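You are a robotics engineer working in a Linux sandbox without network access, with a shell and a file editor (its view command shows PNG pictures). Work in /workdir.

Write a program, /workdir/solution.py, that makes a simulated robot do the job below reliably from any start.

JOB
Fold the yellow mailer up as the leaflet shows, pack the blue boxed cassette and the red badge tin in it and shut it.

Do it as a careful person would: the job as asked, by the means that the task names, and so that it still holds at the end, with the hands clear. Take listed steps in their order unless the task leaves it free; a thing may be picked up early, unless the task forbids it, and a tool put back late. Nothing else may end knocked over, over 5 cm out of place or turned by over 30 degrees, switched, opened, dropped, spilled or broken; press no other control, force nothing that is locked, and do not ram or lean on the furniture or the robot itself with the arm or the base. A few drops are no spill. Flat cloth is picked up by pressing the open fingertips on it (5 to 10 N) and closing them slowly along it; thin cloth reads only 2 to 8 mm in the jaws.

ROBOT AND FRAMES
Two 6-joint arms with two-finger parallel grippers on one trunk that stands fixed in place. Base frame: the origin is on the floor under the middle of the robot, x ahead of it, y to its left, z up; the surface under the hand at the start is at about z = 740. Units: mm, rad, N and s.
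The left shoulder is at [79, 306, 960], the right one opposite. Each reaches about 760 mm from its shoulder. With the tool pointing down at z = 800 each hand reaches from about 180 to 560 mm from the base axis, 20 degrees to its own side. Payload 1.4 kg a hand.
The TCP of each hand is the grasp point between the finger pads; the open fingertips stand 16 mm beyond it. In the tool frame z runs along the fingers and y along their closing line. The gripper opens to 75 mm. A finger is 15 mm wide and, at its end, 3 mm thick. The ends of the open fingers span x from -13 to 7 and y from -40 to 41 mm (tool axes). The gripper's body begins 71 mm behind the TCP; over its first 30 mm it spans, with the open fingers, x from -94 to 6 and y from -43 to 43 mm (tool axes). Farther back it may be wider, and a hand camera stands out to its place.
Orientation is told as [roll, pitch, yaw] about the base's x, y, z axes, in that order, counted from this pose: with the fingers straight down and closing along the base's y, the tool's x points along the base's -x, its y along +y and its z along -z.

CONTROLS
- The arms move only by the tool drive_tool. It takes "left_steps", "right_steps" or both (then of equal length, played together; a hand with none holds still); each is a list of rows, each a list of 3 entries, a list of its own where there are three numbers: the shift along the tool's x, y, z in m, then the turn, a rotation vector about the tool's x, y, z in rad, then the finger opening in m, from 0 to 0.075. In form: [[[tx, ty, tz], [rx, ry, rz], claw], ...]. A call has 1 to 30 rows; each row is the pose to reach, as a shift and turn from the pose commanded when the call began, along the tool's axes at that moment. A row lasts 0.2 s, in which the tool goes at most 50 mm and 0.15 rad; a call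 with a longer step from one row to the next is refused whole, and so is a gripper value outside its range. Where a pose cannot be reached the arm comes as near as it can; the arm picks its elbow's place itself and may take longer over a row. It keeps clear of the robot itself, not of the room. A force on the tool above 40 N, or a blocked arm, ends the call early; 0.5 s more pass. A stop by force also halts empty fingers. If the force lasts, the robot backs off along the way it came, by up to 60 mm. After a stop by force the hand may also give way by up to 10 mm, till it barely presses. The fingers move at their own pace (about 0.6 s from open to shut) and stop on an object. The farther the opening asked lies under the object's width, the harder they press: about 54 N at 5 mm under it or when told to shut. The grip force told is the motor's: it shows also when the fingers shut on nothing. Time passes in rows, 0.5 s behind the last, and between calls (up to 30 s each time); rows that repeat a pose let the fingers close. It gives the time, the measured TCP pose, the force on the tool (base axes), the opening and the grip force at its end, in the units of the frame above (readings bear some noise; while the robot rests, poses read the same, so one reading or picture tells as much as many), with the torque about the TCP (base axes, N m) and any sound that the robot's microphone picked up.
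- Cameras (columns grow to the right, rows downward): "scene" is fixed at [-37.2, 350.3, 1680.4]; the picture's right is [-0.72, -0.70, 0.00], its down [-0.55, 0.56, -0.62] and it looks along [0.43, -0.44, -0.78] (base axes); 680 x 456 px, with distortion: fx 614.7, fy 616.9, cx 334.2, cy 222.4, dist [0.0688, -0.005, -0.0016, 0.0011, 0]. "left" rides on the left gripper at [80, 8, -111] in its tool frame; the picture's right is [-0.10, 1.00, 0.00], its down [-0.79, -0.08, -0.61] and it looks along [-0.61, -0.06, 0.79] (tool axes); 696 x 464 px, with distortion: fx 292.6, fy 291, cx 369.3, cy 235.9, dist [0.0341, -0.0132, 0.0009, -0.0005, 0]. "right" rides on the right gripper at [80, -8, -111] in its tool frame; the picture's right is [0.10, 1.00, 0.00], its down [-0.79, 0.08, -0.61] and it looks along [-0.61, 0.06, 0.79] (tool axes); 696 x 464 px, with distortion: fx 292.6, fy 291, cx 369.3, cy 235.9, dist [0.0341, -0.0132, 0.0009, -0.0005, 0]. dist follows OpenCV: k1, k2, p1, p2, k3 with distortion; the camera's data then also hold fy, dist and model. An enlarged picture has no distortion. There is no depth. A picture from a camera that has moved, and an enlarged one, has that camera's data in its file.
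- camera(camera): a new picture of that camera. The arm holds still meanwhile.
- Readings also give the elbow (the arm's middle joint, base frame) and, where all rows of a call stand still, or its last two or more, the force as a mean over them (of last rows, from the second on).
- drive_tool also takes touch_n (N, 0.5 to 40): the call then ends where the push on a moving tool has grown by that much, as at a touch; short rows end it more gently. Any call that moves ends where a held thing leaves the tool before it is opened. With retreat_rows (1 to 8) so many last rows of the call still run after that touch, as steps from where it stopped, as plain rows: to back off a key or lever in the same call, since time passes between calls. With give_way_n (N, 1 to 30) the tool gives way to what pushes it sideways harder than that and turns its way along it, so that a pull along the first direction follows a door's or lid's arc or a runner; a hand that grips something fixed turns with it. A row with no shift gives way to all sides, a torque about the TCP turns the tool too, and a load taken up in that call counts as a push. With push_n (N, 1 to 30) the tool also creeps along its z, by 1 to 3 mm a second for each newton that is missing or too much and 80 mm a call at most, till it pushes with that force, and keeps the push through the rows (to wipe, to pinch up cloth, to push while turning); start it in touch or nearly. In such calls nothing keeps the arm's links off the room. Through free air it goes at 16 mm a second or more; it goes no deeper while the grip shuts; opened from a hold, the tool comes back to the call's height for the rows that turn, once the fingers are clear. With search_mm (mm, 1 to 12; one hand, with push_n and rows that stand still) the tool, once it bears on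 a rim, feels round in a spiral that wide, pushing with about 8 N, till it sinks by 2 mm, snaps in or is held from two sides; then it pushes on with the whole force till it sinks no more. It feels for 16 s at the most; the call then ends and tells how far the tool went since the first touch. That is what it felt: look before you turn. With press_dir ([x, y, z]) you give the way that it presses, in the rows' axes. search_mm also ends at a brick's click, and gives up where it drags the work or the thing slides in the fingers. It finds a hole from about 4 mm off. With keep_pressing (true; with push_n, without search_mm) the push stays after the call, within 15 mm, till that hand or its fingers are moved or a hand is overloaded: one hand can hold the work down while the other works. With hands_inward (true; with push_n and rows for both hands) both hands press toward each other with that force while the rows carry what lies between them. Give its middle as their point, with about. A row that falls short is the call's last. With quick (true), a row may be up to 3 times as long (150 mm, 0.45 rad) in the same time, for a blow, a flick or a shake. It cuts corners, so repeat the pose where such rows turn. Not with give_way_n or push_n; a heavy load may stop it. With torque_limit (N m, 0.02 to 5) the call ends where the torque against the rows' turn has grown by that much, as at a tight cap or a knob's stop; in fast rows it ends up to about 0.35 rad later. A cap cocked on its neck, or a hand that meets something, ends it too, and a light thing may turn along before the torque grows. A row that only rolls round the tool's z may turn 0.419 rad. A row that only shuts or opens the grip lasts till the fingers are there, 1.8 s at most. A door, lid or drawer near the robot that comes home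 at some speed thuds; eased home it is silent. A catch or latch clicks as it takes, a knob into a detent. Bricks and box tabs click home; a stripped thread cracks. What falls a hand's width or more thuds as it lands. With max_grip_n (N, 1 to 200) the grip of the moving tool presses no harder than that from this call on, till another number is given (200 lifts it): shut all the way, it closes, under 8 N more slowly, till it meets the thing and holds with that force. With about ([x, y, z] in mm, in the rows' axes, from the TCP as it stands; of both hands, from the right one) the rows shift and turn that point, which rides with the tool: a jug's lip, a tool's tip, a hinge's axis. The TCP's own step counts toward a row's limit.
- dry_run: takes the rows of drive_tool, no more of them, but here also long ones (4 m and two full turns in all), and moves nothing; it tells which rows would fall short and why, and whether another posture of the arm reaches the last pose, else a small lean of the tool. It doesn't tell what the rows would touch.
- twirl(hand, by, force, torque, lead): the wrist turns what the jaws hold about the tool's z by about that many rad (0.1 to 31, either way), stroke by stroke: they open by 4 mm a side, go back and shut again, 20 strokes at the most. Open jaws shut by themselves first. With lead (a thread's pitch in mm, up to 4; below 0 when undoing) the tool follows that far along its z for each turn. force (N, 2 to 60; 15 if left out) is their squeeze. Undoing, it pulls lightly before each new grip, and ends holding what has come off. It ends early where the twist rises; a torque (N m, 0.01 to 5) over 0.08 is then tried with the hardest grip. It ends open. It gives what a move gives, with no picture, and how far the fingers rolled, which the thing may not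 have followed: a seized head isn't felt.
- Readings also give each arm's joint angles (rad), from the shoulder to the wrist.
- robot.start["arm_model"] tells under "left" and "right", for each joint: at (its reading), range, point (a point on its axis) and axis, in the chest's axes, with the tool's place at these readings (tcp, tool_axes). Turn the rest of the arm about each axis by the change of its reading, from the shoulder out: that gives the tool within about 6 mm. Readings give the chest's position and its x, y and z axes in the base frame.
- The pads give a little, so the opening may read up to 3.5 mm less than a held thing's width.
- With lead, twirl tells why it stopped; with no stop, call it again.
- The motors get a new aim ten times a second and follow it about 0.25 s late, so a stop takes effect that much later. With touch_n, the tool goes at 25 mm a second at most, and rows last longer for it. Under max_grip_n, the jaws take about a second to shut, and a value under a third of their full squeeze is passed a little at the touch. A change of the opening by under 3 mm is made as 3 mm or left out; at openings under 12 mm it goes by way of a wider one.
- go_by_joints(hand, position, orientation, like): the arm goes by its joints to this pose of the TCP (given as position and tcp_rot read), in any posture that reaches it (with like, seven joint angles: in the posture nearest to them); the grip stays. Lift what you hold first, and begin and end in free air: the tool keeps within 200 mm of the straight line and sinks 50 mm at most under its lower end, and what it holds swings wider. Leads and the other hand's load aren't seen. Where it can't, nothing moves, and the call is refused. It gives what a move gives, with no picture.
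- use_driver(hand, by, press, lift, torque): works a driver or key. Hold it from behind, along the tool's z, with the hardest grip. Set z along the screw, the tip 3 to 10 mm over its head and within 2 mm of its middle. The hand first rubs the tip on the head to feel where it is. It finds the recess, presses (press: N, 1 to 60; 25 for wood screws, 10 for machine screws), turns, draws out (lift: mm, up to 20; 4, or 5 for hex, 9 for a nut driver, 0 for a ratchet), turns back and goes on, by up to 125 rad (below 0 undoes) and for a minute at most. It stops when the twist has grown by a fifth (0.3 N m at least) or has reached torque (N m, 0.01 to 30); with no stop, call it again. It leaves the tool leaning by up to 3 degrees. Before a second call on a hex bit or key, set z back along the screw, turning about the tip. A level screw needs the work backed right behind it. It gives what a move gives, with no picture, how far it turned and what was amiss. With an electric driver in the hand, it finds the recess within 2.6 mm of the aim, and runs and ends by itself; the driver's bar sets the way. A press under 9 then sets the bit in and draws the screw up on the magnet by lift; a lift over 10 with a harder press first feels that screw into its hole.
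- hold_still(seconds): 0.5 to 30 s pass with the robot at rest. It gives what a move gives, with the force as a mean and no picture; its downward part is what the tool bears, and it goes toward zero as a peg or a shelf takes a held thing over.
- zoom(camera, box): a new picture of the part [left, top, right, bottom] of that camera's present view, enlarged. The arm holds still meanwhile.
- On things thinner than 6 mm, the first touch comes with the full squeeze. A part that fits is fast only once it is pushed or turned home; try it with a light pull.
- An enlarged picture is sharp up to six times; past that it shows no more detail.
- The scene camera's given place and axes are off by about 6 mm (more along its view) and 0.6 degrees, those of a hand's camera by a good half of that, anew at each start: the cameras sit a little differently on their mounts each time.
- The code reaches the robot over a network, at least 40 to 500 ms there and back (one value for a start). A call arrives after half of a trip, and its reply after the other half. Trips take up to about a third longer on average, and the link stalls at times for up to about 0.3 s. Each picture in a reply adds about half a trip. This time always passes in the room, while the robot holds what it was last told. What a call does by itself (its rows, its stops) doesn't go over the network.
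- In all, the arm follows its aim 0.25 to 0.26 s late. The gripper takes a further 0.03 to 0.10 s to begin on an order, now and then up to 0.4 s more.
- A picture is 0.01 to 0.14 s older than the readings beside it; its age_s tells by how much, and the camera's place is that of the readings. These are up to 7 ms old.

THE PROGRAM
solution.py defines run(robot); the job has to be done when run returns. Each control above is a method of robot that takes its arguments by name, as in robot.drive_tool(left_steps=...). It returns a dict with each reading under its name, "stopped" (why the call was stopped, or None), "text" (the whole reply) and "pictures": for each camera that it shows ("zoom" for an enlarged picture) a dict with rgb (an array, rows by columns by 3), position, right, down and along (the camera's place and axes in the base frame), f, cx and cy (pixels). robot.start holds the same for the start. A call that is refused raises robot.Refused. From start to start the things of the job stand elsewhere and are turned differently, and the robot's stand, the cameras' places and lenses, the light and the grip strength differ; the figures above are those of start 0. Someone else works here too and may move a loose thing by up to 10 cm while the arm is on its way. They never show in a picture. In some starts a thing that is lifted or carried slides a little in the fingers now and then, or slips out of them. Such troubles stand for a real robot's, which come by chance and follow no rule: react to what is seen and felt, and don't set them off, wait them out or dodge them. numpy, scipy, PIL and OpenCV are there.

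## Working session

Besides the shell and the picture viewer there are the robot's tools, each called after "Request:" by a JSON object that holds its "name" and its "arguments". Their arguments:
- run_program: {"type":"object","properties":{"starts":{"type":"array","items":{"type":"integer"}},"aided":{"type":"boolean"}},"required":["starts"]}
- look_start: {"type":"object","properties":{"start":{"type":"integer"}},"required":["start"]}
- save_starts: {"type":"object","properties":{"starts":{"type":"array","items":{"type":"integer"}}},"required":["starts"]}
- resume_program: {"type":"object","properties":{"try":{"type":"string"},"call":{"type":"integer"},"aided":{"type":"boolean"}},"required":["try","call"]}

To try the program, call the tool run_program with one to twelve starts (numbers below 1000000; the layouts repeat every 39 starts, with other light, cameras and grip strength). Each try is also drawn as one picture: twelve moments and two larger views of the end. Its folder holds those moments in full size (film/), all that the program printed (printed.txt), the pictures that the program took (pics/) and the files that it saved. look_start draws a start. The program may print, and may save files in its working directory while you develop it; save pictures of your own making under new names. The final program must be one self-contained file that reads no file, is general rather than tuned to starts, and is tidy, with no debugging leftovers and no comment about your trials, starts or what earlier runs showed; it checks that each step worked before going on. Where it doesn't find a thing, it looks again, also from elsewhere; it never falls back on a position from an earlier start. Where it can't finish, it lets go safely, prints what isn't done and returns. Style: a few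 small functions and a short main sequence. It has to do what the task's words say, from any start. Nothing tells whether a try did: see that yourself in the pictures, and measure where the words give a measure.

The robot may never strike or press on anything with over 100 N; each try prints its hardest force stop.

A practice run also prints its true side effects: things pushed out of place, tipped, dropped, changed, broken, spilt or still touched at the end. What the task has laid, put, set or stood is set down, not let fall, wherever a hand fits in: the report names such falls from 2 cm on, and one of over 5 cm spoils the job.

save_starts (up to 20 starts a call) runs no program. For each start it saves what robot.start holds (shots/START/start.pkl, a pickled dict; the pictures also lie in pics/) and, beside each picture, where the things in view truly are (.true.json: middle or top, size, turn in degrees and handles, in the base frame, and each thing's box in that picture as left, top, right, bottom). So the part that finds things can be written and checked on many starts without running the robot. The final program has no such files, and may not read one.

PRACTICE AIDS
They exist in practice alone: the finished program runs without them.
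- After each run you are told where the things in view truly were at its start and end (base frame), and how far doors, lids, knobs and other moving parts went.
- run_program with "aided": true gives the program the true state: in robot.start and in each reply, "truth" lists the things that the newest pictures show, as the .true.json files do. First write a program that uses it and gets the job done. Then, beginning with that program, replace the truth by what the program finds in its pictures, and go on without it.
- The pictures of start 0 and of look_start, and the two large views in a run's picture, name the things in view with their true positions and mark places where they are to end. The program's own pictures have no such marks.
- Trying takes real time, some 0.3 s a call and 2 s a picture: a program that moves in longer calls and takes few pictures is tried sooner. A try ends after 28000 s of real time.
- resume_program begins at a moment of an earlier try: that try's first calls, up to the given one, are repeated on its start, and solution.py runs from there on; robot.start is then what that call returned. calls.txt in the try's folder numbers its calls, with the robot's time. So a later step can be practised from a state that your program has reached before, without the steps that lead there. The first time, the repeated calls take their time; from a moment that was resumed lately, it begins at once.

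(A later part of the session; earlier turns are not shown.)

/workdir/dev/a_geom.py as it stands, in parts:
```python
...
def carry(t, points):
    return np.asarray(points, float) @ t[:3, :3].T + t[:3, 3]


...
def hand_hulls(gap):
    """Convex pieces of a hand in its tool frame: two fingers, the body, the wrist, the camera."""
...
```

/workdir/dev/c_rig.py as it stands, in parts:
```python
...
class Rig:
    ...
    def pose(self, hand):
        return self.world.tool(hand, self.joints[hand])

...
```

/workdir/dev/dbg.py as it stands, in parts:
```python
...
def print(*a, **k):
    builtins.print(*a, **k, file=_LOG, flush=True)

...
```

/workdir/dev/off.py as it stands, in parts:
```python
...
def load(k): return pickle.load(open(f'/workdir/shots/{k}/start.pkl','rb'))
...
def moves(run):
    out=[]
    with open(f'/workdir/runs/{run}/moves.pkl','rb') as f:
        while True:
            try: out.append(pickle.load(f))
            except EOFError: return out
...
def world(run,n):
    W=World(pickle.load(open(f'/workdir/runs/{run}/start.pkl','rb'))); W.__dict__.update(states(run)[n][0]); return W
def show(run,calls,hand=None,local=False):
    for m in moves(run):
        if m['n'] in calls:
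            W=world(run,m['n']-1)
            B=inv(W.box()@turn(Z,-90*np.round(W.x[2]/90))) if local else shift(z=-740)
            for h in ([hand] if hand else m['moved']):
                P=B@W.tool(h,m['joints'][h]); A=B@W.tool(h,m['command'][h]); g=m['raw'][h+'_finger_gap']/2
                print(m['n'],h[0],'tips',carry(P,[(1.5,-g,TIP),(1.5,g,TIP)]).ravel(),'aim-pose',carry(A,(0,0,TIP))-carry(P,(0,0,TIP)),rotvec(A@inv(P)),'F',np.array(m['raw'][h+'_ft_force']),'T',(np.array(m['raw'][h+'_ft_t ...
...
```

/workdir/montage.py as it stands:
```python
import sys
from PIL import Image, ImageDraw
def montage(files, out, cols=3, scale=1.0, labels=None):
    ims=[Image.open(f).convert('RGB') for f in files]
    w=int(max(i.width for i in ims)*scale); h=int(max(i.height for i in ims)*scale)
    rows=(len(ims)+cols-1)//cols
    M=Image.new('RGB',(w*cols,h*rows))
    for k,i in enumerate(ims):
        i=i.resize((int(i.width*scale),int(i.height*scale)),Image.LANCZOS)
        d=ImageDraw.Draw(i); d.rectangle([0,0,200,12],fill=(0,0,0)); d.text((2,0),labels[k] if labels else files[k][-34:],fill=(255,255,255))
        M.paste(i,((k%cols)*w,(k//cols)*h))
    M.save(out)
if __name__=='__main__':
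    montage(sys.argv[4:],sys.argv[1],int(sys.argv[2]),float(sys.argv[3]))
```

Request:
{"name": "run_program", "arguments": {"starts": [13], "aided": true}}

```text
start 13: the program ran to its end; ended at 139 s after 97 calls; force stops 0; side effects: none; picture: runs/020_start13/film.png
truly, at the start (base frame, mm): yellow mailer middle [407.0, 22.0, 741.0], turned -157.0 degrees; blue boxed cassette middle [438.0, 248.0, 783.0], turned -88.0 degrees; yellow mailer inside top [409.0, 19.0, 743.0], turned -157.0 degrees; red badge tin middle [407.0, -373.0, 749.0], turned -175.0 degrees; yellow mailer right back ear middle [344.0, -95.0, 741.0], turned to 0.0 degrees (shut 90.0, open 0.0); yellow mailer right lid wing middle [386.0, -169.0, 741.0], turned to 0.0 degrees (shut 90.0, open 0.0); yellow mailer right wall top middle [271.0, -35.0, 741.0], turned to 0.0 degrees (shut 90.0, open 0.0); yellow mailer right inner wall middle [240.0, -48.0, 741.0], turned to 0.0 degrees (shut 90.0, open 0.0); yellow mailer right outer wall middle [302.0, -22.0, 741.0], turned to -0.0 degrees (shut 90.0, open 0.0); yellow mailer back wall middle [440.0, -56.0, 741.0], turned to -0.0 degrees (shut 90.0, open 0.0); yellow mailer lid middle [473.0, -132.0, 741.0], turned to -0.0 degrees (shut 90.0, open 0.0); order slip middle [520.0, 730.0, 880.0], its own corners [[415.0, 804.0, 880.0], [415.0, 656.0, 880.0], [625.0, 656.0, 880.0], [625.0, 804.0, 880.0]], 99% lying open; yellow mailer right front ear middle [279.0, 58.0, 741.0], turned to -0.0 degrees (shut 90.0, open 0.0); yellow mailer tuck flap middle [504.0, -205.0, 741.0], turned to -0.0 degrees (shut 90.0, open 0.0); yellow mailer front wall middle [374.0, 100.0, 741.0], turned to 0.0 degrees (shut 90.0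, open 0.0); cassette stand middle [438.0, 248.0, 750.0], turned -88.0 degrees
truly, at the end (base frame, mm): yellow mailer middle [324.0, -124.0, 742.0], turned -98.0 degrees; blue boxed cassette middle [438.0, 248.0, 783.0], turned -89.0 degrees; yellow mailer inside top [328.0, -125.0, 743.0], turned -98.0 degrees; red badge tin middle [408.0, -437.0, 749.0], turned -175.0 degrees; yellow mailer right inner wall middle [298.0, -303.0, 742.0], turned to 0.7 degrees (shut 90.0, open 0.0); yellow mailer right wall top middle [303.0, -270.0, 742.0], turned to 0.6 degrees (shut 90.0, open 0.0); yellow mailer left inner wall middle [351.0, 55.0, 742.0], turned to 0.0 degrees (shut 90.0, open 0.0); yellow mailer left wall top middle [346.0, 22.0, 742.0], turned to 0.2 degrees (shut 90.0, open 0.0); yellow mailer left front ear middle [257.0, -9.0, 742.0], turned to 0.1 degrees (shut 90.0, open 0.0); yellow mailer left outer wall middle [341.0, -11.0, 742.0], turned to 0.0 degrees (shut 90.0, open 0.0); yellow mailer right outer wall middle [308.0, -237.0, 742.0], turned to -0.0 degrees (shut 90.0, open 0.0); yellow mailer right front ear middle [227.0, -215.0, 742.0], turned to 0.0 degrees (shut 90.0, open 0.0); yellow mailer right back ear middle [392.0, -239.0, 742.0], turned to 0.0 degrees (shut 90.0, open 0.0); yellow mailer left back ear middle [422.0, -33.0, 742.0], turned to 0.1 degrees (shut 90.0, open 0.0); yellow mailer front wall middle [241.0, -112.0, 742.0], turned to 0.0 degrees (shut 90.0, open 0.0); yellow mailer right lid wing middle [477.0, -242.0, 742.0], turned to 0.0 degrees (shut 90.0, open 0.0)
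truly, parts that move: yellow mailer right back ear turns from 90 (shut) to 0 (open) degrees: 0 at the start, -0.1 to 0 on the way, 0 at the end; yellow mailer right lid wing turns from 90 (shut) to 0 (open) degrees: 0 at the start, 0 to 0 on the way, 0 at the end; yellow mailer right wall top turns from 90 (shut) to 0 (open) degrees: 0 at the start, -0.3 to 0.6 on the way, 0.6 at the end; yellow mailer right inner wall turns from 90 (shut) to 0 (open) degrees: 0 at the start, 0 to 0.7 on the way, 0.7 at the end; yellow mailer right outer wall turns from 90 (shut) to 0 (open) degrees: -0 at the start, -0.1 to -0 on the way, -0 at the end; yellow mailer back wall turns from 90 (shut) to 0 (open) degrees: -0 at the start, -0 to -0 on the way, -0 at the end; yellow mailer lid turns from 90 (shut) to 0 (open) degrees: -0 at the start, -0 to -0 on the way, 0 at the end; yellow mailer right front ear turns from 90 (shut) to 0 (open) degrees: -0 at the start, -0 to -0 on the way, 0 at the end
```

```bash
cd /workdir && cat runs/020_start13/log.txt | cut -c1-260; cat runs/020_start13/printed.txt | tail -5
```

```text
[False, True] [528 589] [ 403.8   23.7 -154.3]
[True, False] [468 604] [ 405.    26.  -155.9]
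[False, True] [272 304] [ 405.3   26.8 -155.9]
[-1.7 -0.2 -0.   1.7 -2.1 -1.5  2.6  1.   4.3  0.3  0.2  0. ] [-0.9  0.   0.1 -0.6 -2.4  2.6 -0.8 -2.1  1.1 -0.1  0.1 -0.1]
   [24] drive_tool: None | left hand out of reach, approached as far as the arm can: row 16 (row 16: the arm would meet the robot's body; short by 8.0 mm and 0.0 rad)
   [25] drive_tool: None | left hand out of reach, approached as far as the arm can: row 1 (row 1: the arm would meet the robot's body; short by 33.0 mm and 0.07 rad)
[30] fit4 lr found [ 49 684] box [ 310.3 -141.9 -105.4] err [-38.7 -62.9  23.6] tilt 0 OVERRIDE
[41] fit5 lr found [673 780] box [ 341.2  -91.8 -108.2] err [5.2 5.2 0.8] tilt 0
   [46] drive_tool: None | right hand out of reach, approached as far as the arm can: row 2 (row 2: the arm would meet the robot's body; short by 11.0 mm and 0.0 rad)
   [47] drive_tool: None | right hand out of reach, approached as far as the arm can: row 1 (row 1: the arm would meet the robot's body; short by 32.0 mm and 0.07 rad)
[52] fit6 lr found [664 779] box [ 343.2  -95.6 -106.6] err [5.2 6.4 1.4] tilt 0
[63] fit7 lr found [645 749] box [ 318.6 -120.9 -100.3] err [2.6 6.1 0.7] tilt 0
[74] fit8 lr found [646 754] box [ 329.1 -123.4  -96.9] err [7.1 6.6 1.1] tilt 0
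[85] fit9 lr found [650 752] box [ 329.7 -119.7  -97.2] err [6.7 6.3 0.8] tilt 0
[96] fit10 lr found [647 757] box [ 330.7 -116.9  -97.2] err [6.7 7.1 0.8] tilt 0
FAILED the blank does not follow the fingers
```

View /workdir/runs/020_start13/film.png

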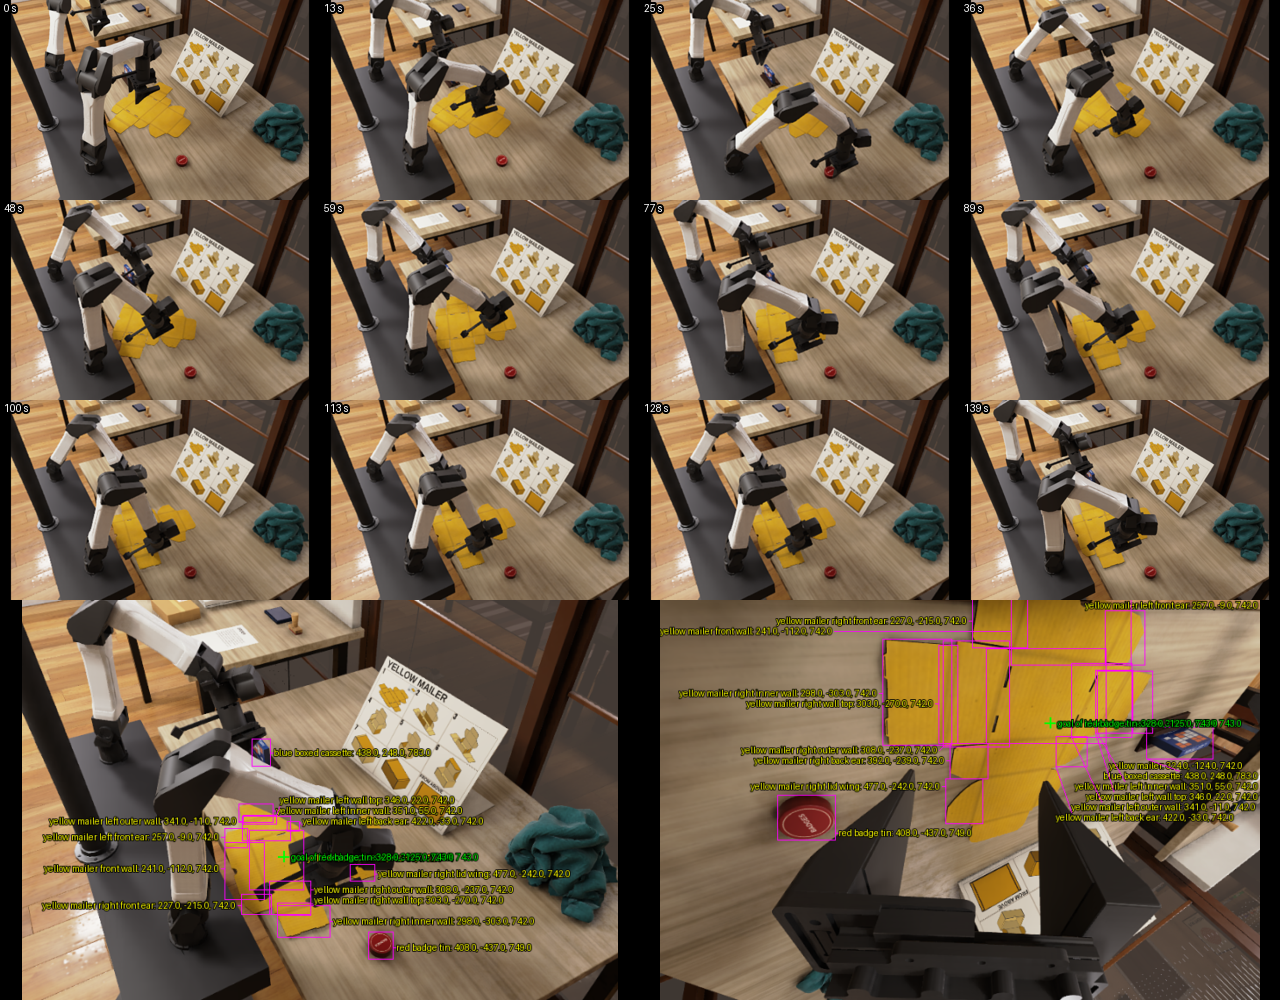

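```bash
cd /workdir && cat dev/off.py dev/mock.py /tmp/t1.py build.sh; sed -n 15,66p runs/020_start13/calls.txt | cut -c1-150
```

```text
"""offline helpers: exec the dev modules, load a start"""
import pickle, sys
for f in ('a_geom','b_vision','c_rig'):
    exec(open(f'/workdir/dev/{f}.py').read())
np.set_printoptions(suppress=True, precision=1, linewidth=220)
def load(k): return pickle.load(open(f'/workdir/shots/{k}/start.pkl','rb'))
def lean_dir(x=0, y=0): return unit((np.tan(np.radians(x)), np.tan(np.radians(y)), -1))
def moves(run):
    out=[]
    with open(f'/workdir/runs/{run}/moves.pkl','rb') as f:
        while True:
            try: out.append(pickle.load(f))
            except EOFError: return out
def jacobian(ch,q):
    links=ch.links(q); now=links[-1]@ch.tool
    axes=np.array([t[:3,:3]@a for t,a in zip(links,ch.axes)])
    arms=now[:3,3]-np.array([carry(t,p) for t,p in zip(links,ch.points)])
    return np.hstack([np.cross(axes,arms)/1000,axes]).T
def states(run):
    out={}
    with open(f'/workdir/runs/{run}/states.pkl','rb') as f:
        while True:
            try: n,w,r=pickle.load(f); out[n]=(w,r)
            except EOFError: return out
def world(run,n):
    W=World(pickle.load(open(f'/workdir/runs/{run}/start.pkl','rb'))); W.__dict__.update(states(run)[n][0]); return W
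def show(run,calls,hand=None,local=False):
    for m in moves(run):
        if m['n'] in calls:
            W=world(run,m['n']-1)
            B=inv(W.box()@turn(Z,-90*np.round(W.x[2]/90))) if local else shift(z=-740)
            for h in ([hand] if hand else m['moved']):
                P=B@W.tool(h,m['joints'][h]); A=B@W.tool(h,m['command'][h]); g=m['raw'][h+'_finger_gap']/2
                print(m['n'],h[0],'tips',carry(P,[(1.5,-g,TIP),(1.5,g,TIP)]).ravel(),'aim-pose',carry(A,(0,0,TIP))-carry(P,(0,0,TIP)),rotvec(A@inv(P)),'F',np.array(m['raw'][h+'_ft_force']),'T',(np.array(m['raw'][h+'_ft_torque'])*100).round(),m['out'] or '')
def fitdata(run,k):
    d,args,x,truth=pickle.load(open(f'/workdir/runs/{run}/fit{k:03d}.pkl','rb'))
    W=World(pickle.load(open(f'/workdir/runs/{run}/start.pkl','rb'))); ch=W.chains; W.__dict__.update(d); W.chains=ch
    return W,[View(*a) for a in args],truth
"""offline: perfect robot, reports reach and clearance per calling function"""
import inspect, collections
from scipy.spatial import ConvexHull
exec(open('/workdir/dev/off.py').read())
import os
for f in ('d_fold','e_pack'):
    if os.path.exists(f'/workdir/dev/{f}.py'): exec(open(f'/workdir/dev/{f}.py').read())
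def watch(*a,**k): pass
def grid(outline):
    lo,hi=outline.min(0),outline.max(0)
    g=np.stack(np.meshgrid(np.arange(lo[0],hi[0],6),np.arange(lo[1],hi[1],6)),-1).reshape(-1,2)
    g=g[[cv2.pointPolygonTest(outline.astype(np.float32),tuple(p),False)>=0 for p in g]]
    return np.c_[g,0*g[:,0]]
CLOUD={n:np.r_[grid(PANELS[n][3]),EDGE_POINTS[EDGE_OWNER==k]] for k,n in enumerate(NAMES)}
PIECES=['finger','finger','body','wrist','camera','stalk']
EQ=[ConvexHull(p).equations for p in hand_hulls(0)]
def surface(p):
    w=np.random.RandomState(0).dirichlet(np.ones(len(p))*.15,150); return np.r_[p,w@p]
def depth(tool,gap,pts):
    q=carry(inv(tool),pts); out=[]
    for k,e in enumerate(EQ):
        qq=q-(0,(gap/2,-gap/2,0,0,0,0)[k],0)
        out.append(-(qq@e[:,:3].T+e[:,3]).max(1).min())
    return out
def nm(n): return n if isinstance(n,str) else n[0]+'LR'[n[1]>0]
class Mock(Rig):
    def __init__(self,start,box,stand=None):
        self.world=World(start); self.note(start); self.command=dict(self.joints); self.opening={h:75. for h in HANDS}
        self.world.x[:3]=box; self.found=collections.OrderedDict(); self.rows=0; self.pics=0; self.hit=True
        self.obst={} if stand is None else {'cassette':np.array([(stand[0]+a,stand[1]+b,818) for a in (-9,9) for b in range(-55,56,5)]),'stand':np.array([(stand[0]+a,stand[1]+b,760) for a in range(-35,36,10) for b in range(-65,66,10)])}
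    def where(self):
        st=[f for f in inspect.stack(0) if f.filename=='<string>' and f.function not in ('where','move','swing','play','settle','press','<lambda>','<dictcomp>','<module>','set_crease')]
        return '<'.join(f'{f.function}:{f.lineno}' for f in st[:2])
    def put(self,w,k,v): d=self.found.setdefault(w,{}); d[k]=max(d.get(k,-1e9),v)
    def play(self,tracks,**o):
        w=self.where(); W=self.world
        obst={nm(n):carry(t,CLOUD[n]) for n,t in W.panels().items() if n!='base'}|self.obst
        n=len(next(iter(tracks.values()))); self.rows+=n+2.5*np.ceil(n/30)+2
        for i in range(n):
            for h,t in tracks.items():
                d,a=apart(W.chains[h].pose(self.command[h]),W.chains[h].pose(t[i][0]))
                if d>50 or a>8.5: self.put(w,'STEP',max(d,a))
                self.command[h],self.opening[h]=t[i]
            self.joints=dict(self.command); self.gaps=dict(self.opening)
            for h in tracks:
                ch=W.chains[h]; q=self.joints[h]; m=np.minimum(q-ch.limits[0],ch.limits[1]-q)
                if m.min()<8: self.put(w,f'{h[0]}:J{JOINTS[m.argmin()]+1}',-m.min())
                if q[2]>self.ELBOW[1] or q[2]<self.ELBOW[0]: self.put(w,f'{h[0]}:elbow',q[2])
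                if not self.hit: continue
                T=self.pose(h); g=self.gaps[h]
                for k,p in enumerate(hand_hulls(g)):
                    z=carry(T,p[4:] if k<2 else p)[:,2].min()-TABLE
                    if z<8: self.put(w,f'{h[0]}:{PIECES[k]}/table',-z)
                O=OTHER[h]; other={'hand':np.concatenate([carry(self.pose(O),surface(p)) for p in hand_hulls(self.gaps[O])])} if np.linalg.norm(T[:3,3]-self.pose(O)[:3,3])<330 else {}
                for name,pts in (obst|other).items():
                    for k,d in enumerate(depth(T,g,pts)):
                        if d>(-10 if name in('hand','cassette','stand') else -3): self.put(w,f'{h[0]}:{PIECES[k]}/{name}',d)
    ELBOW=(-1e9,1e9)
    def rebase(self,h): self.rows+=6
    def look(self,*c): self.pics+=len(c); return {}
    def report(self,least=0,only=None):
        for w,d in self.found.items():
            t=' '.join(f'{k}={v:.0f}' for k,v in d.items() if (v>least or ':J' in k or 'cass' in k) and not (only and k[0]!=only and '/' in k))
            if t: print(w,t)
        self.found.clear(); print('time',self.rows*.2,'pics',self.pics)
World.touched=lambda *a: None
exec(open('/workdir/dev/mock.py').read())
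import sys
L={0:((363,-133,-58),(447,196),(370,-445)),1:((380,-99,-87),(346,243),(313,-359)),7:((464,51,-108),(552,429),(472,-216)),6:((462,-41,-73),(520,282),(484,-416)),13:((407,22,-157),(438,248),(407,-373)),17:((438,22,37),(420,410),(420,-220)),12:((349,81,-126),(390,349),(408,-276))}
for k in map(int,sys.argv[1:]):
    box,stand,tin=L[k]
    r=Mock(load(k),box,stand); print('=====',k)
    ahead = max(375, min(box[0], tin[0]) - 25); middle, last = min(-110, stand[1] - 375), min(-55, stand[1] - 405)
    try:
        stand_back(r,*HANDS); park_tin(r,tin,min(middle - 300, last - 280))
        prepare(r,ahead,stand[1]); raise_walls(r)
        turn_box(r,lying(ahead,last,-90))
        fold_ears(r); roll_sides(r)
    except Failed as e: print('FAILED',e)
    for w in list(r.found):
        if w.startswith(('bend_ear','roll_side','turn_box')): r.found[w]={a:b for a,b in r.found[w].items() if not any(t in a for t in ('ear','inner','wing','lid','front','back'))}
    r.report(4)
#!/bin/bash
# usage: build.sh main.py  -> solution.py (development build with dbg.py)
cd /workdir; cat dev/a_geom.py dev/b_vision.py dev/c_rig.py dev/d_fold.py dev/e_pack.py dev/dbg.py "$@" > solution.py; python3 -c "import ast;ast.parse(open('solution.py').read())"
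15 18.6 s drive_tool
16 22.7 s drive_tool
17 24.9 s drive_tool
18 26.6 s drive_tool
19 28.1 s drive_tool
20 30.4 s drive_tool
21 31.9 s drive_tool
22 34.2 s drive_tool
23 36.5 s drive_tool
24 40.4 s drive_tool
25 41.3 s drive_tool
26 42.2 s go_by_joints
27 43.0 s go_by_joints
28 44.9 s drive_tool
29 45.1 s camera
30 45.4 s camera
31 47.5 s drive_tool
32 49.5 s drive_tool
33 51.8 s drive_tool
34 54.1 s drive_tool
35 56.8 s drive_tool
36 58.3 s drive_tool
37 59.1 s go_by_joints
38 60.0 s go_by_joints
39 61.7 s drive_tool
40 61.9 s camera
41 62.1 s camera
42 64.5 s drive_tool
43 66.1 s drive_tool
44 68.4 s drive_tool
45 70.7 s drive_tool
46 72.0 s drive_tool
47 72.8 s drive_tool
48 73.7 s go_by_joints
49 74.6 s go_by_joints
50 76.5 s drive_tool
51 76.7 s camera
52 76.9 s camera
53 79.1 s drive_tool
54 80.4 s drive_tool
55 82.7 s drive_tool
56 85.0 s drive_tool
57 87.1 s drive_tool
58 88.6 s drive_tool
59 89.5 s go_by_joints
60 90.4 s go_by_joints
61 92.1 s drive_tool
62 92.2 s camera
63 92.5 s camera
64 94.3 s drive_tool
65 95.8 s drive_tool
66 98.1 s drive_tool
```

```bash
cd /workdir && python3 -c "
exec(open('dev/off.py').read())
show('020_start13',[21,22,23,24,25,32,33,34,35,43,44,45,46,47,54,55,56,57,65,66,67,68,76,77,78,79])
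for m in moves('020_start13'):
    if m['n'] in (24,25,46,47): print(m['n'],m['raw']['left_elbow'],m['raw']['right_elbow'],m['joints'])
"; ls runs/020_start13/film
```

```text
21 l tips [466.9 143.1   8.  466.9 143.1   8. ] aim-pose [-2.   0.2 -0.6] [0.7 0.5 0.4] F [-3.8  2.   2.3] T [ -5.  -6. -10.] 
21 r tips [ 382.2 -174.     4.6  382.  -152.8   13.3] aim-pose [ 1.  -0.5 -1.5] [-0.4  0.1 -0.5] F [-0.5  0.1  1.7] T [5. 5. 9.] 
22 l tips [466.6 142.8   5.6 466.6 142.8   5.6] aim-pose [-1.6  0.5  1.8] [0.9 0.1 0.2] F [ 0.3  4.1 10.2] T [-2.  3. -7.] 
23 r tips [ 380.2 -163.6    2.9  380.2 -163.6    2.9] aim-pose [ 2.9 -0.   4.5] [-0.7 -0.5 -0.4] F [ 1.3 -4.2  8.6] T [ 5. 11.  9.] 
24 l tips [314.   12.    7.8 314.   12.    7.8] aim-pose [0. 0. 0.] [0. 0. 0.] F [4.4 2.6 7.5] T [-1.  2. -6.] out of reach
24 r tips [ 442.1 -256.     3.2  442.1 -256.     3.2] aim-pose [27.6 11.9  4.2] [-0.4 -0.9 -0.6] F [-5.8 -1.8  7.8] T [7. 0. 7.] out of reach
25 l tips [313.1  11.6   8.  313.1  11.6   8. ] aim-pose [0. 0. 0.] [0. 0. 0.] F [3.1 3.4 6.4] T [ 3. -6. -8.] out of reach
25 r tips [ 446.9 -257.9   31.   446.9 -257.9   31. ] aim-pose [22.9 13.8 76.3] [ 1.7 -9.9 -0.1] F [ 6.1  0.  -2.1] T [-10.   5.  -1.] out of reach
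32 l tips [430.3  19.    9.  430.3  19.    9. ] aim-pose [-0.8  1.5 -1.6] [ 0.6  0.1 -0.2] F [-5.6  3.7  2.6] T [-9. -3.  0.] 
32 r tips [ 345.3 -221.4    4.4  345.3 -199.4   13.4] aim-pose [ 3.2  0.5 -1.5] [-0.2 -0.7 -0.2] F [-2.3 -1.3  4.9] T [ 1.  6. -2.] 
33 l tips [429.6  19.    6.3 429.6  19.    6.3] aim-pose [-0.   1.5  1.1] [ 1.  -0.4 -0.1] F [2.8 1.4 9.4] T [ 6. 16. -2.] 
34 r tips [ 345.3 -209.7    2.9  345.3 -209.7    2.9] aim-pose [3.2 0.  4.6] [-0.5 -0.8 -0.2] F [-2.2 -3.7 16.2] T [ 8. 10.  7.] 
35 l tips [344.2  -4.9   7.6 344.2  -4.9   7.6] aim-pose [-18.9   5.9  -0.2] [ 1.7  3.9 -0.6] F [6.6 0.9 5.1] T [-2.  3. -9.] 
35 r tips [ 389.8 -225.     2.9  389.8 -225.     2.9] aim-pose [17.4 -4.   4.6] [-1.9 -4.1  0.3] F [-8.6 -1.7 12.1] T [8. 0. 3.] 
43 l tips [381.8  27.7  10.4 381.8  27.7  10.4] aim-pose [-0.7  2.1 -3.1] [ 0.6  0.3 -0.3] F [-5.2  3.2  2.2] T [-11.   1.   1.] 
43 r tips [ 293.3 -225.     4.7  293.5 -200.6   14.7] aim-pose [ 7.8 -0.6 -2.2] [-0.4 -1.6 -0.1] F [-4.7 -1.4 11.9] T [-7.  1.  4.] 
44 l tips [380.7  28.1   6.1 380.7  28.1   6.1] aim-pose [0.4 1.7 1.3] [ 0.7 -0.5 -0.3] F [1.7 3.2 7.9] T [ 1. 20.  0.] 
45 r tips [ 297.3 -212.     2.9  297.3 -212.     2.9] aim-pose [ 3.9 -1.3  4.5] [-1. -1.  0.] F [-4.8 -8.4 28.6] T [18. -1.  7.] 
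46 l tips [377.7  18.8   5.6 377.7  18.8   5.6] aim-pose [-52.4 -17.8   1.8] [-1.5  2.2  0. ] F [ 4.9  7.5 13.6] T [ 12.  16. -12.] out of reach
46 r tips [ 297.6 -213.1    3.5  297.6 -213.1    3.5] aim-pose [0. 0. 0.] [0. 0. 0.] F [-3.5 -1.6 14.3] T [11.  8. -6.] out of reach
47 l tips [367.8  13.3  31.2 367.8  13.3  31.2] aim-pose [-42.5 -12.3  76.1] [-8.1 -6.3  0.1] F [ 4.6 -2.7 -1.3] T [12. -5. -1.] out of reach
47 r tips [ 297.8 -213.     3.9  297.8 -213.     3.9] aim-pose [0. 0. 0.] [0. 0. 0.] F [-1.3 -2.  10.3] T [17. -1. -2.] out of reach
54 l tips [381.8  23.3   9.7 381.8  23.3   9.7] aim-pose [-2.   3.7 -2.3] [ 0.9  0.4 -0.1] F [-3.9  2.8  2.1] T [-8.  3.  1.] 
54 r tips [ 300.9 -236.     3.7  301.1 -202.6   17.8] aim-pose [ 5.6  1.  -3.3] [-0.9 -1.3 -0.1] F [-5.  -6.9 27.6] T [-34.  -2.   3.] 
55 l tips [379.9  24.7   5.6 379.9  24.7   5.6] aim-pose [-0.1  2.3  1.8] [ 0.9 -0.5 -0.1] F [-0.6  2.9  8.7] T [-2. 16.  1.] 
56 r tips [ 305.3 -221.8    5.7  305.3 -221.6    5.8] aim-pose [1.3 3.5 1.6] [ 0.1 -0.4 -0.4] F [ 3.4 -1.2 -2.6] T [3. 5. 7.] 
57 l tips [334.6  -6.2   7.1 334.6  -6.2   7.1] aim-pose [-9.3  7.2  0.2] [1.6 2.2 0. ] F [ 4.6 -2.5  1.7] T [-1.  6. -7.] 
57 r tips [ 328.8 -257.5    6.7  328.8 -257.4    6.8] aim-pose [-3.5  2.5  0.6] [0.3 0.4 0.6] F [-4.9  1.8  2.6] T [-9. -1. -9.] 
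65 l tips [354.9  -3.2  10.4 354.9  -3.2  10.4] aim-pose [-13.5   8.2  -3.1] [ 1.4  2.3 -0.5] F [-4.4  4.   2.5] T [-6.  0. -9.] 
65 r tips [ 304.9 -264.8    4.9  305.3 -231.5   18.4] aim-pose [-9.3  1.4 -4.3] [-0.1  1.5  1.2] F [-0.4 -3.  11. ] T [-11.   8.   7.] 
66 l tips [354.4  -2.9   6.3 354.4  -2.9   6.3] aim-pose [-13.    7.9   1.1] [ 1.5  1.5 -0.8] F [-0.4  3.5  6.9] T [ 4.  6. -4.] 
67 r tips [ 310.9 -248.9    4.1  310.9 -248.9    4.1] aim-pose [-15.    2.2   3.2] [-0.4  2.6  1.6] F [-1.5 -3.3 14.5] T [3. 7. 1.] 
68 l tips [350.8  -8.1   6.6 350.8  -8.1   6.6] aim-pose [-25.5   9.    0.7] [ 1.2  4.3 -1.4] F [4.8 2.3 7.1] T [  3.   7. -11.] 
68 r tips [ 331.7 -255.2    4.6  331.7 -255.2    4.6] aim-pose [-6.5  0.2  2.8] [-1.   0.3  2.1] F [-6.5  0.7  6.6] T [11. 13. -5.] 
76 l tips [344.8   2.   10.  344.8   2.   10. ] aim-pose [-0.3  1.7 -2.6] [0.7 0.2 0.4] F [-4.5  4.1  2.4] T [-9. -6. -8.] 
76 r tips [ 308.5 -264.5    4.7  308.5 -234.4   17.1] aim-pose [ 5.2 -1.  -3.4] [-0.4 -1.1 -0.4] F [-3.4 -2.6 12.2] T [-8.  5.  5.] 
77 l tips [343.4   2.4   5.5 343.4   2.4   5.5] aim-pose [1.2 1.3 2. ] [ 0.8 -0.5  0.5] F [2.8 2.4 9. ] T [ 2. 16. -8.] 
78 r tips [ 311.2 -251.1    3.4  311.2 -251.1    3.4] aim-pose [2.5 0.6 4. ] [-0.5 -0.9  0.1] F [-4.  -8.2 27.2] T [12.  0.  6.] 
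79 l tips [340.5  -0.4   6.4 340.5  -0.4   6.4] aim-pose [-15.3   1.4   1. ] [ 0.2  3.5 -0.4] F [6.9 3.  6.8] T [  5.   3. -14.] 
79 r tips [ 311.7 -251.7    3.2  311.7 -251.7    3.2] aim-pose [13.6 -3.3  4.3] [-1.6 -3.6  0.6] F [-5.5 -5.5 22.3] T [10. -1.  5.] 
24 [169.0, 200.9, 1191.1] [254.2, -311.1, 1157.9] {'left': array([ 42.4,  28.9, 130.3,  -8.8,  85.3,  46.4]), 'right': array([ -3.2,  41.3, 104.7,  24.4,  69.8,  -2.8])}
25 [168.1, 200.0, 1191.2] [230.0, -310.9, 1176.9] {'left': array([ 42.5,  28.8, 130.4,  -8.7,  85.3,  46.8]), 'right': array([ -3.5,  34.7, 108.8,  21.9,  69.5,  -2.7])}
46 [205.1, 193.1, 1170.1] [168.0, -295.9, 1208.9] {'left': array([ 36.4,  37.3, 112.5,   4.8,  83.8,  40.1]), 'right': array([  2.1,  19.4, 147.3,  -1.1,  68.9,   5.2])}
47 [187.0, 204.8, 1185.1] [168.0, -295.9, 1208.9] {'left': array([ 36.7,  31.6, 116.6,   3.3,  81.3,  41.3]), 'right': array([  2.1,  19.4, 147.2,  -0.8,  68.8,   5. ])}
00_0s.png
01_13s.png
02_25s.png
03_36s.png
04_48s.png
05_59s.png
06_77s.png
07_89s.png
08_100s.png
09_113s.png
10_128s.png
11_139s.png
```

View /workdir/runs/020_start13/film/08_100s.png

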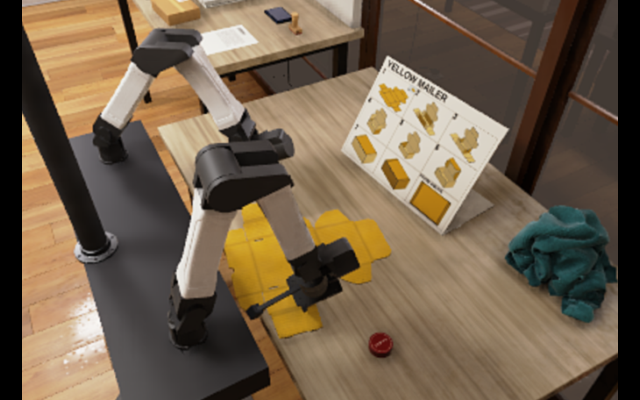

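```bash
cd /workdir && grep -h "robot's body\|would meet" runs/*/log.txt runs/*/printed.txt | cut -c1-220 | head -20; python3 -c "
import pickle
s=pickle.load(open('shots/13/start.pkl','rb'))
import numpy as np
for k,v in s['arm_model']['right'].items(): print(k,np.round(v,2).tolist())
"
```

```text
   [35] drive_tool: None | left hand out of reach, approached as far as the arm can: row 6 (row 6: the arm would meet the other arm; short by 5.0 mm and 0.0 rad)
   [37] drive_tool: None | left hand out of reach, approached as far as the arm can: row 1 (row 1: the arm would meet the other arm; short by 4.0 mm and 0.0 rad)
   [39] drive_tool: None | left hand out of reach, approached as far as the arm can: row 1 (row 1: the arm would meet the other arm; short by 4.0 mm and 0.0 rad)
   [46] drive_tool: None | left hand out of reach, approached as far as the arm can: row 27 (row 27: the arm would meet the robot's body; short by 1.0 mm and 0.07 rad)
   [24] drive_tool: None | left hand out of reach, approached as far as the arm can: row 16 (row 16: the arm would meet the robot's body; short by 8.0 mm and 0.0 rad)
   [25] drive_tool: None | left hand out of reach, approached as far as the arm can: row 1 (row 1: the arm would meet the robot's body; short by 33.0 mm and 0.07 rad)
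   [46] drive_tool: None | right hand out of reach, approached as far as the arm can: row 2 (row 2: the arm would meet the robot's body; short by 11.0 mm and 0.0 rad)
   [47] drive_tool: None | right hand out of reach, approached as far as the arm can: row 1 (row 1: the arm would meet the robot's body; short by 32.0 mm and 0.07 rad)
at [0.52, 0.24, 0.0, 1.56, 1.33, 1.56, 0.51]
range [[-2.58, 3.02], [-1.54, 2.06], [0.0, 0.0], [0.03, 3.05], [-1.54, 1.54], [0.03, 3.11], [-2.06, 2.06]]
point [[60.0, -300.0, -40.9], [77.3, -290.0, 0.0], [77.3, -290.0, 0.0], [131.7, -258.6, 256.4], [350.2, -132.6, 258.4], [384.8, -112.6, 184.7], [350.7, -132.0, 149.1]]
axis [[0.0, 0.0, 1.0], [-0.5, 0.87, 0.0], [0.0, 0.0, 0.0], [-0.5, 0.87, 0.0], [-0.5, 0.87, 0.0], [-0.87, -0.5, -0.01], [0.0, 0.01, -1.0]]Traceback (most recent call last):
  File "<string>", line 5, in <module>
    for k,v in s['arm_model']['right'].items(): print(k,np.round(v,2).tolist())
                                                        ~~~~~~~~^^^^^
    return _wrapfunc(a, 'round', decimals=decimals, out=out)
    return _wrapit(obj, method, *args, **kwds)
    result = getattr(arr, method)(*args, **kwds)
numpy._core._exceptions._UFuncOutputCastingError: Cannot cast ufunc 'multiply' output from dtype('float64') to dtype('bool') with casting rule 'same_kind'
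```

```bash
cd /workdir && python3 -c "
exec(open('dev/off.py').read())
W=world('020_start13',24)
for m in moves('020_start13'):
    if m['n'] in (24,25,46,47):
        h='left' if m['n']<30 else 'right'
        T=W.chains[h].pose(m['joints'][h]); c=carry(T,hand_hulls(0)[4]); print(m['n'],carry(T,(80,0,-111)), c.min(0),c.max(0))
"; python3 montage.py /tmp/m.png 2 1.0 shots/0/pics/*scene.png shots/13/pics/*scene.png shots/3/pics/*scene.png shots/7/pics/*scene.png
```

```text
24 [200.8  43.9 835.4] [172.   13.3 805.4] [223.3  77.3 871.2]
25 [200.   43.2 836. ] [171.3  12.6 806. ] [222.4  76.6 871.7]
46 [ 191.4 -264.8  835.8] [ 163.9 -296.8  807.8] [ 213.3 -235.6  870.2]
47 [ 191.8 -265.   836.2] [ 164.2 -297.   808.1] [ 213.7 -235.9  870.6]
```

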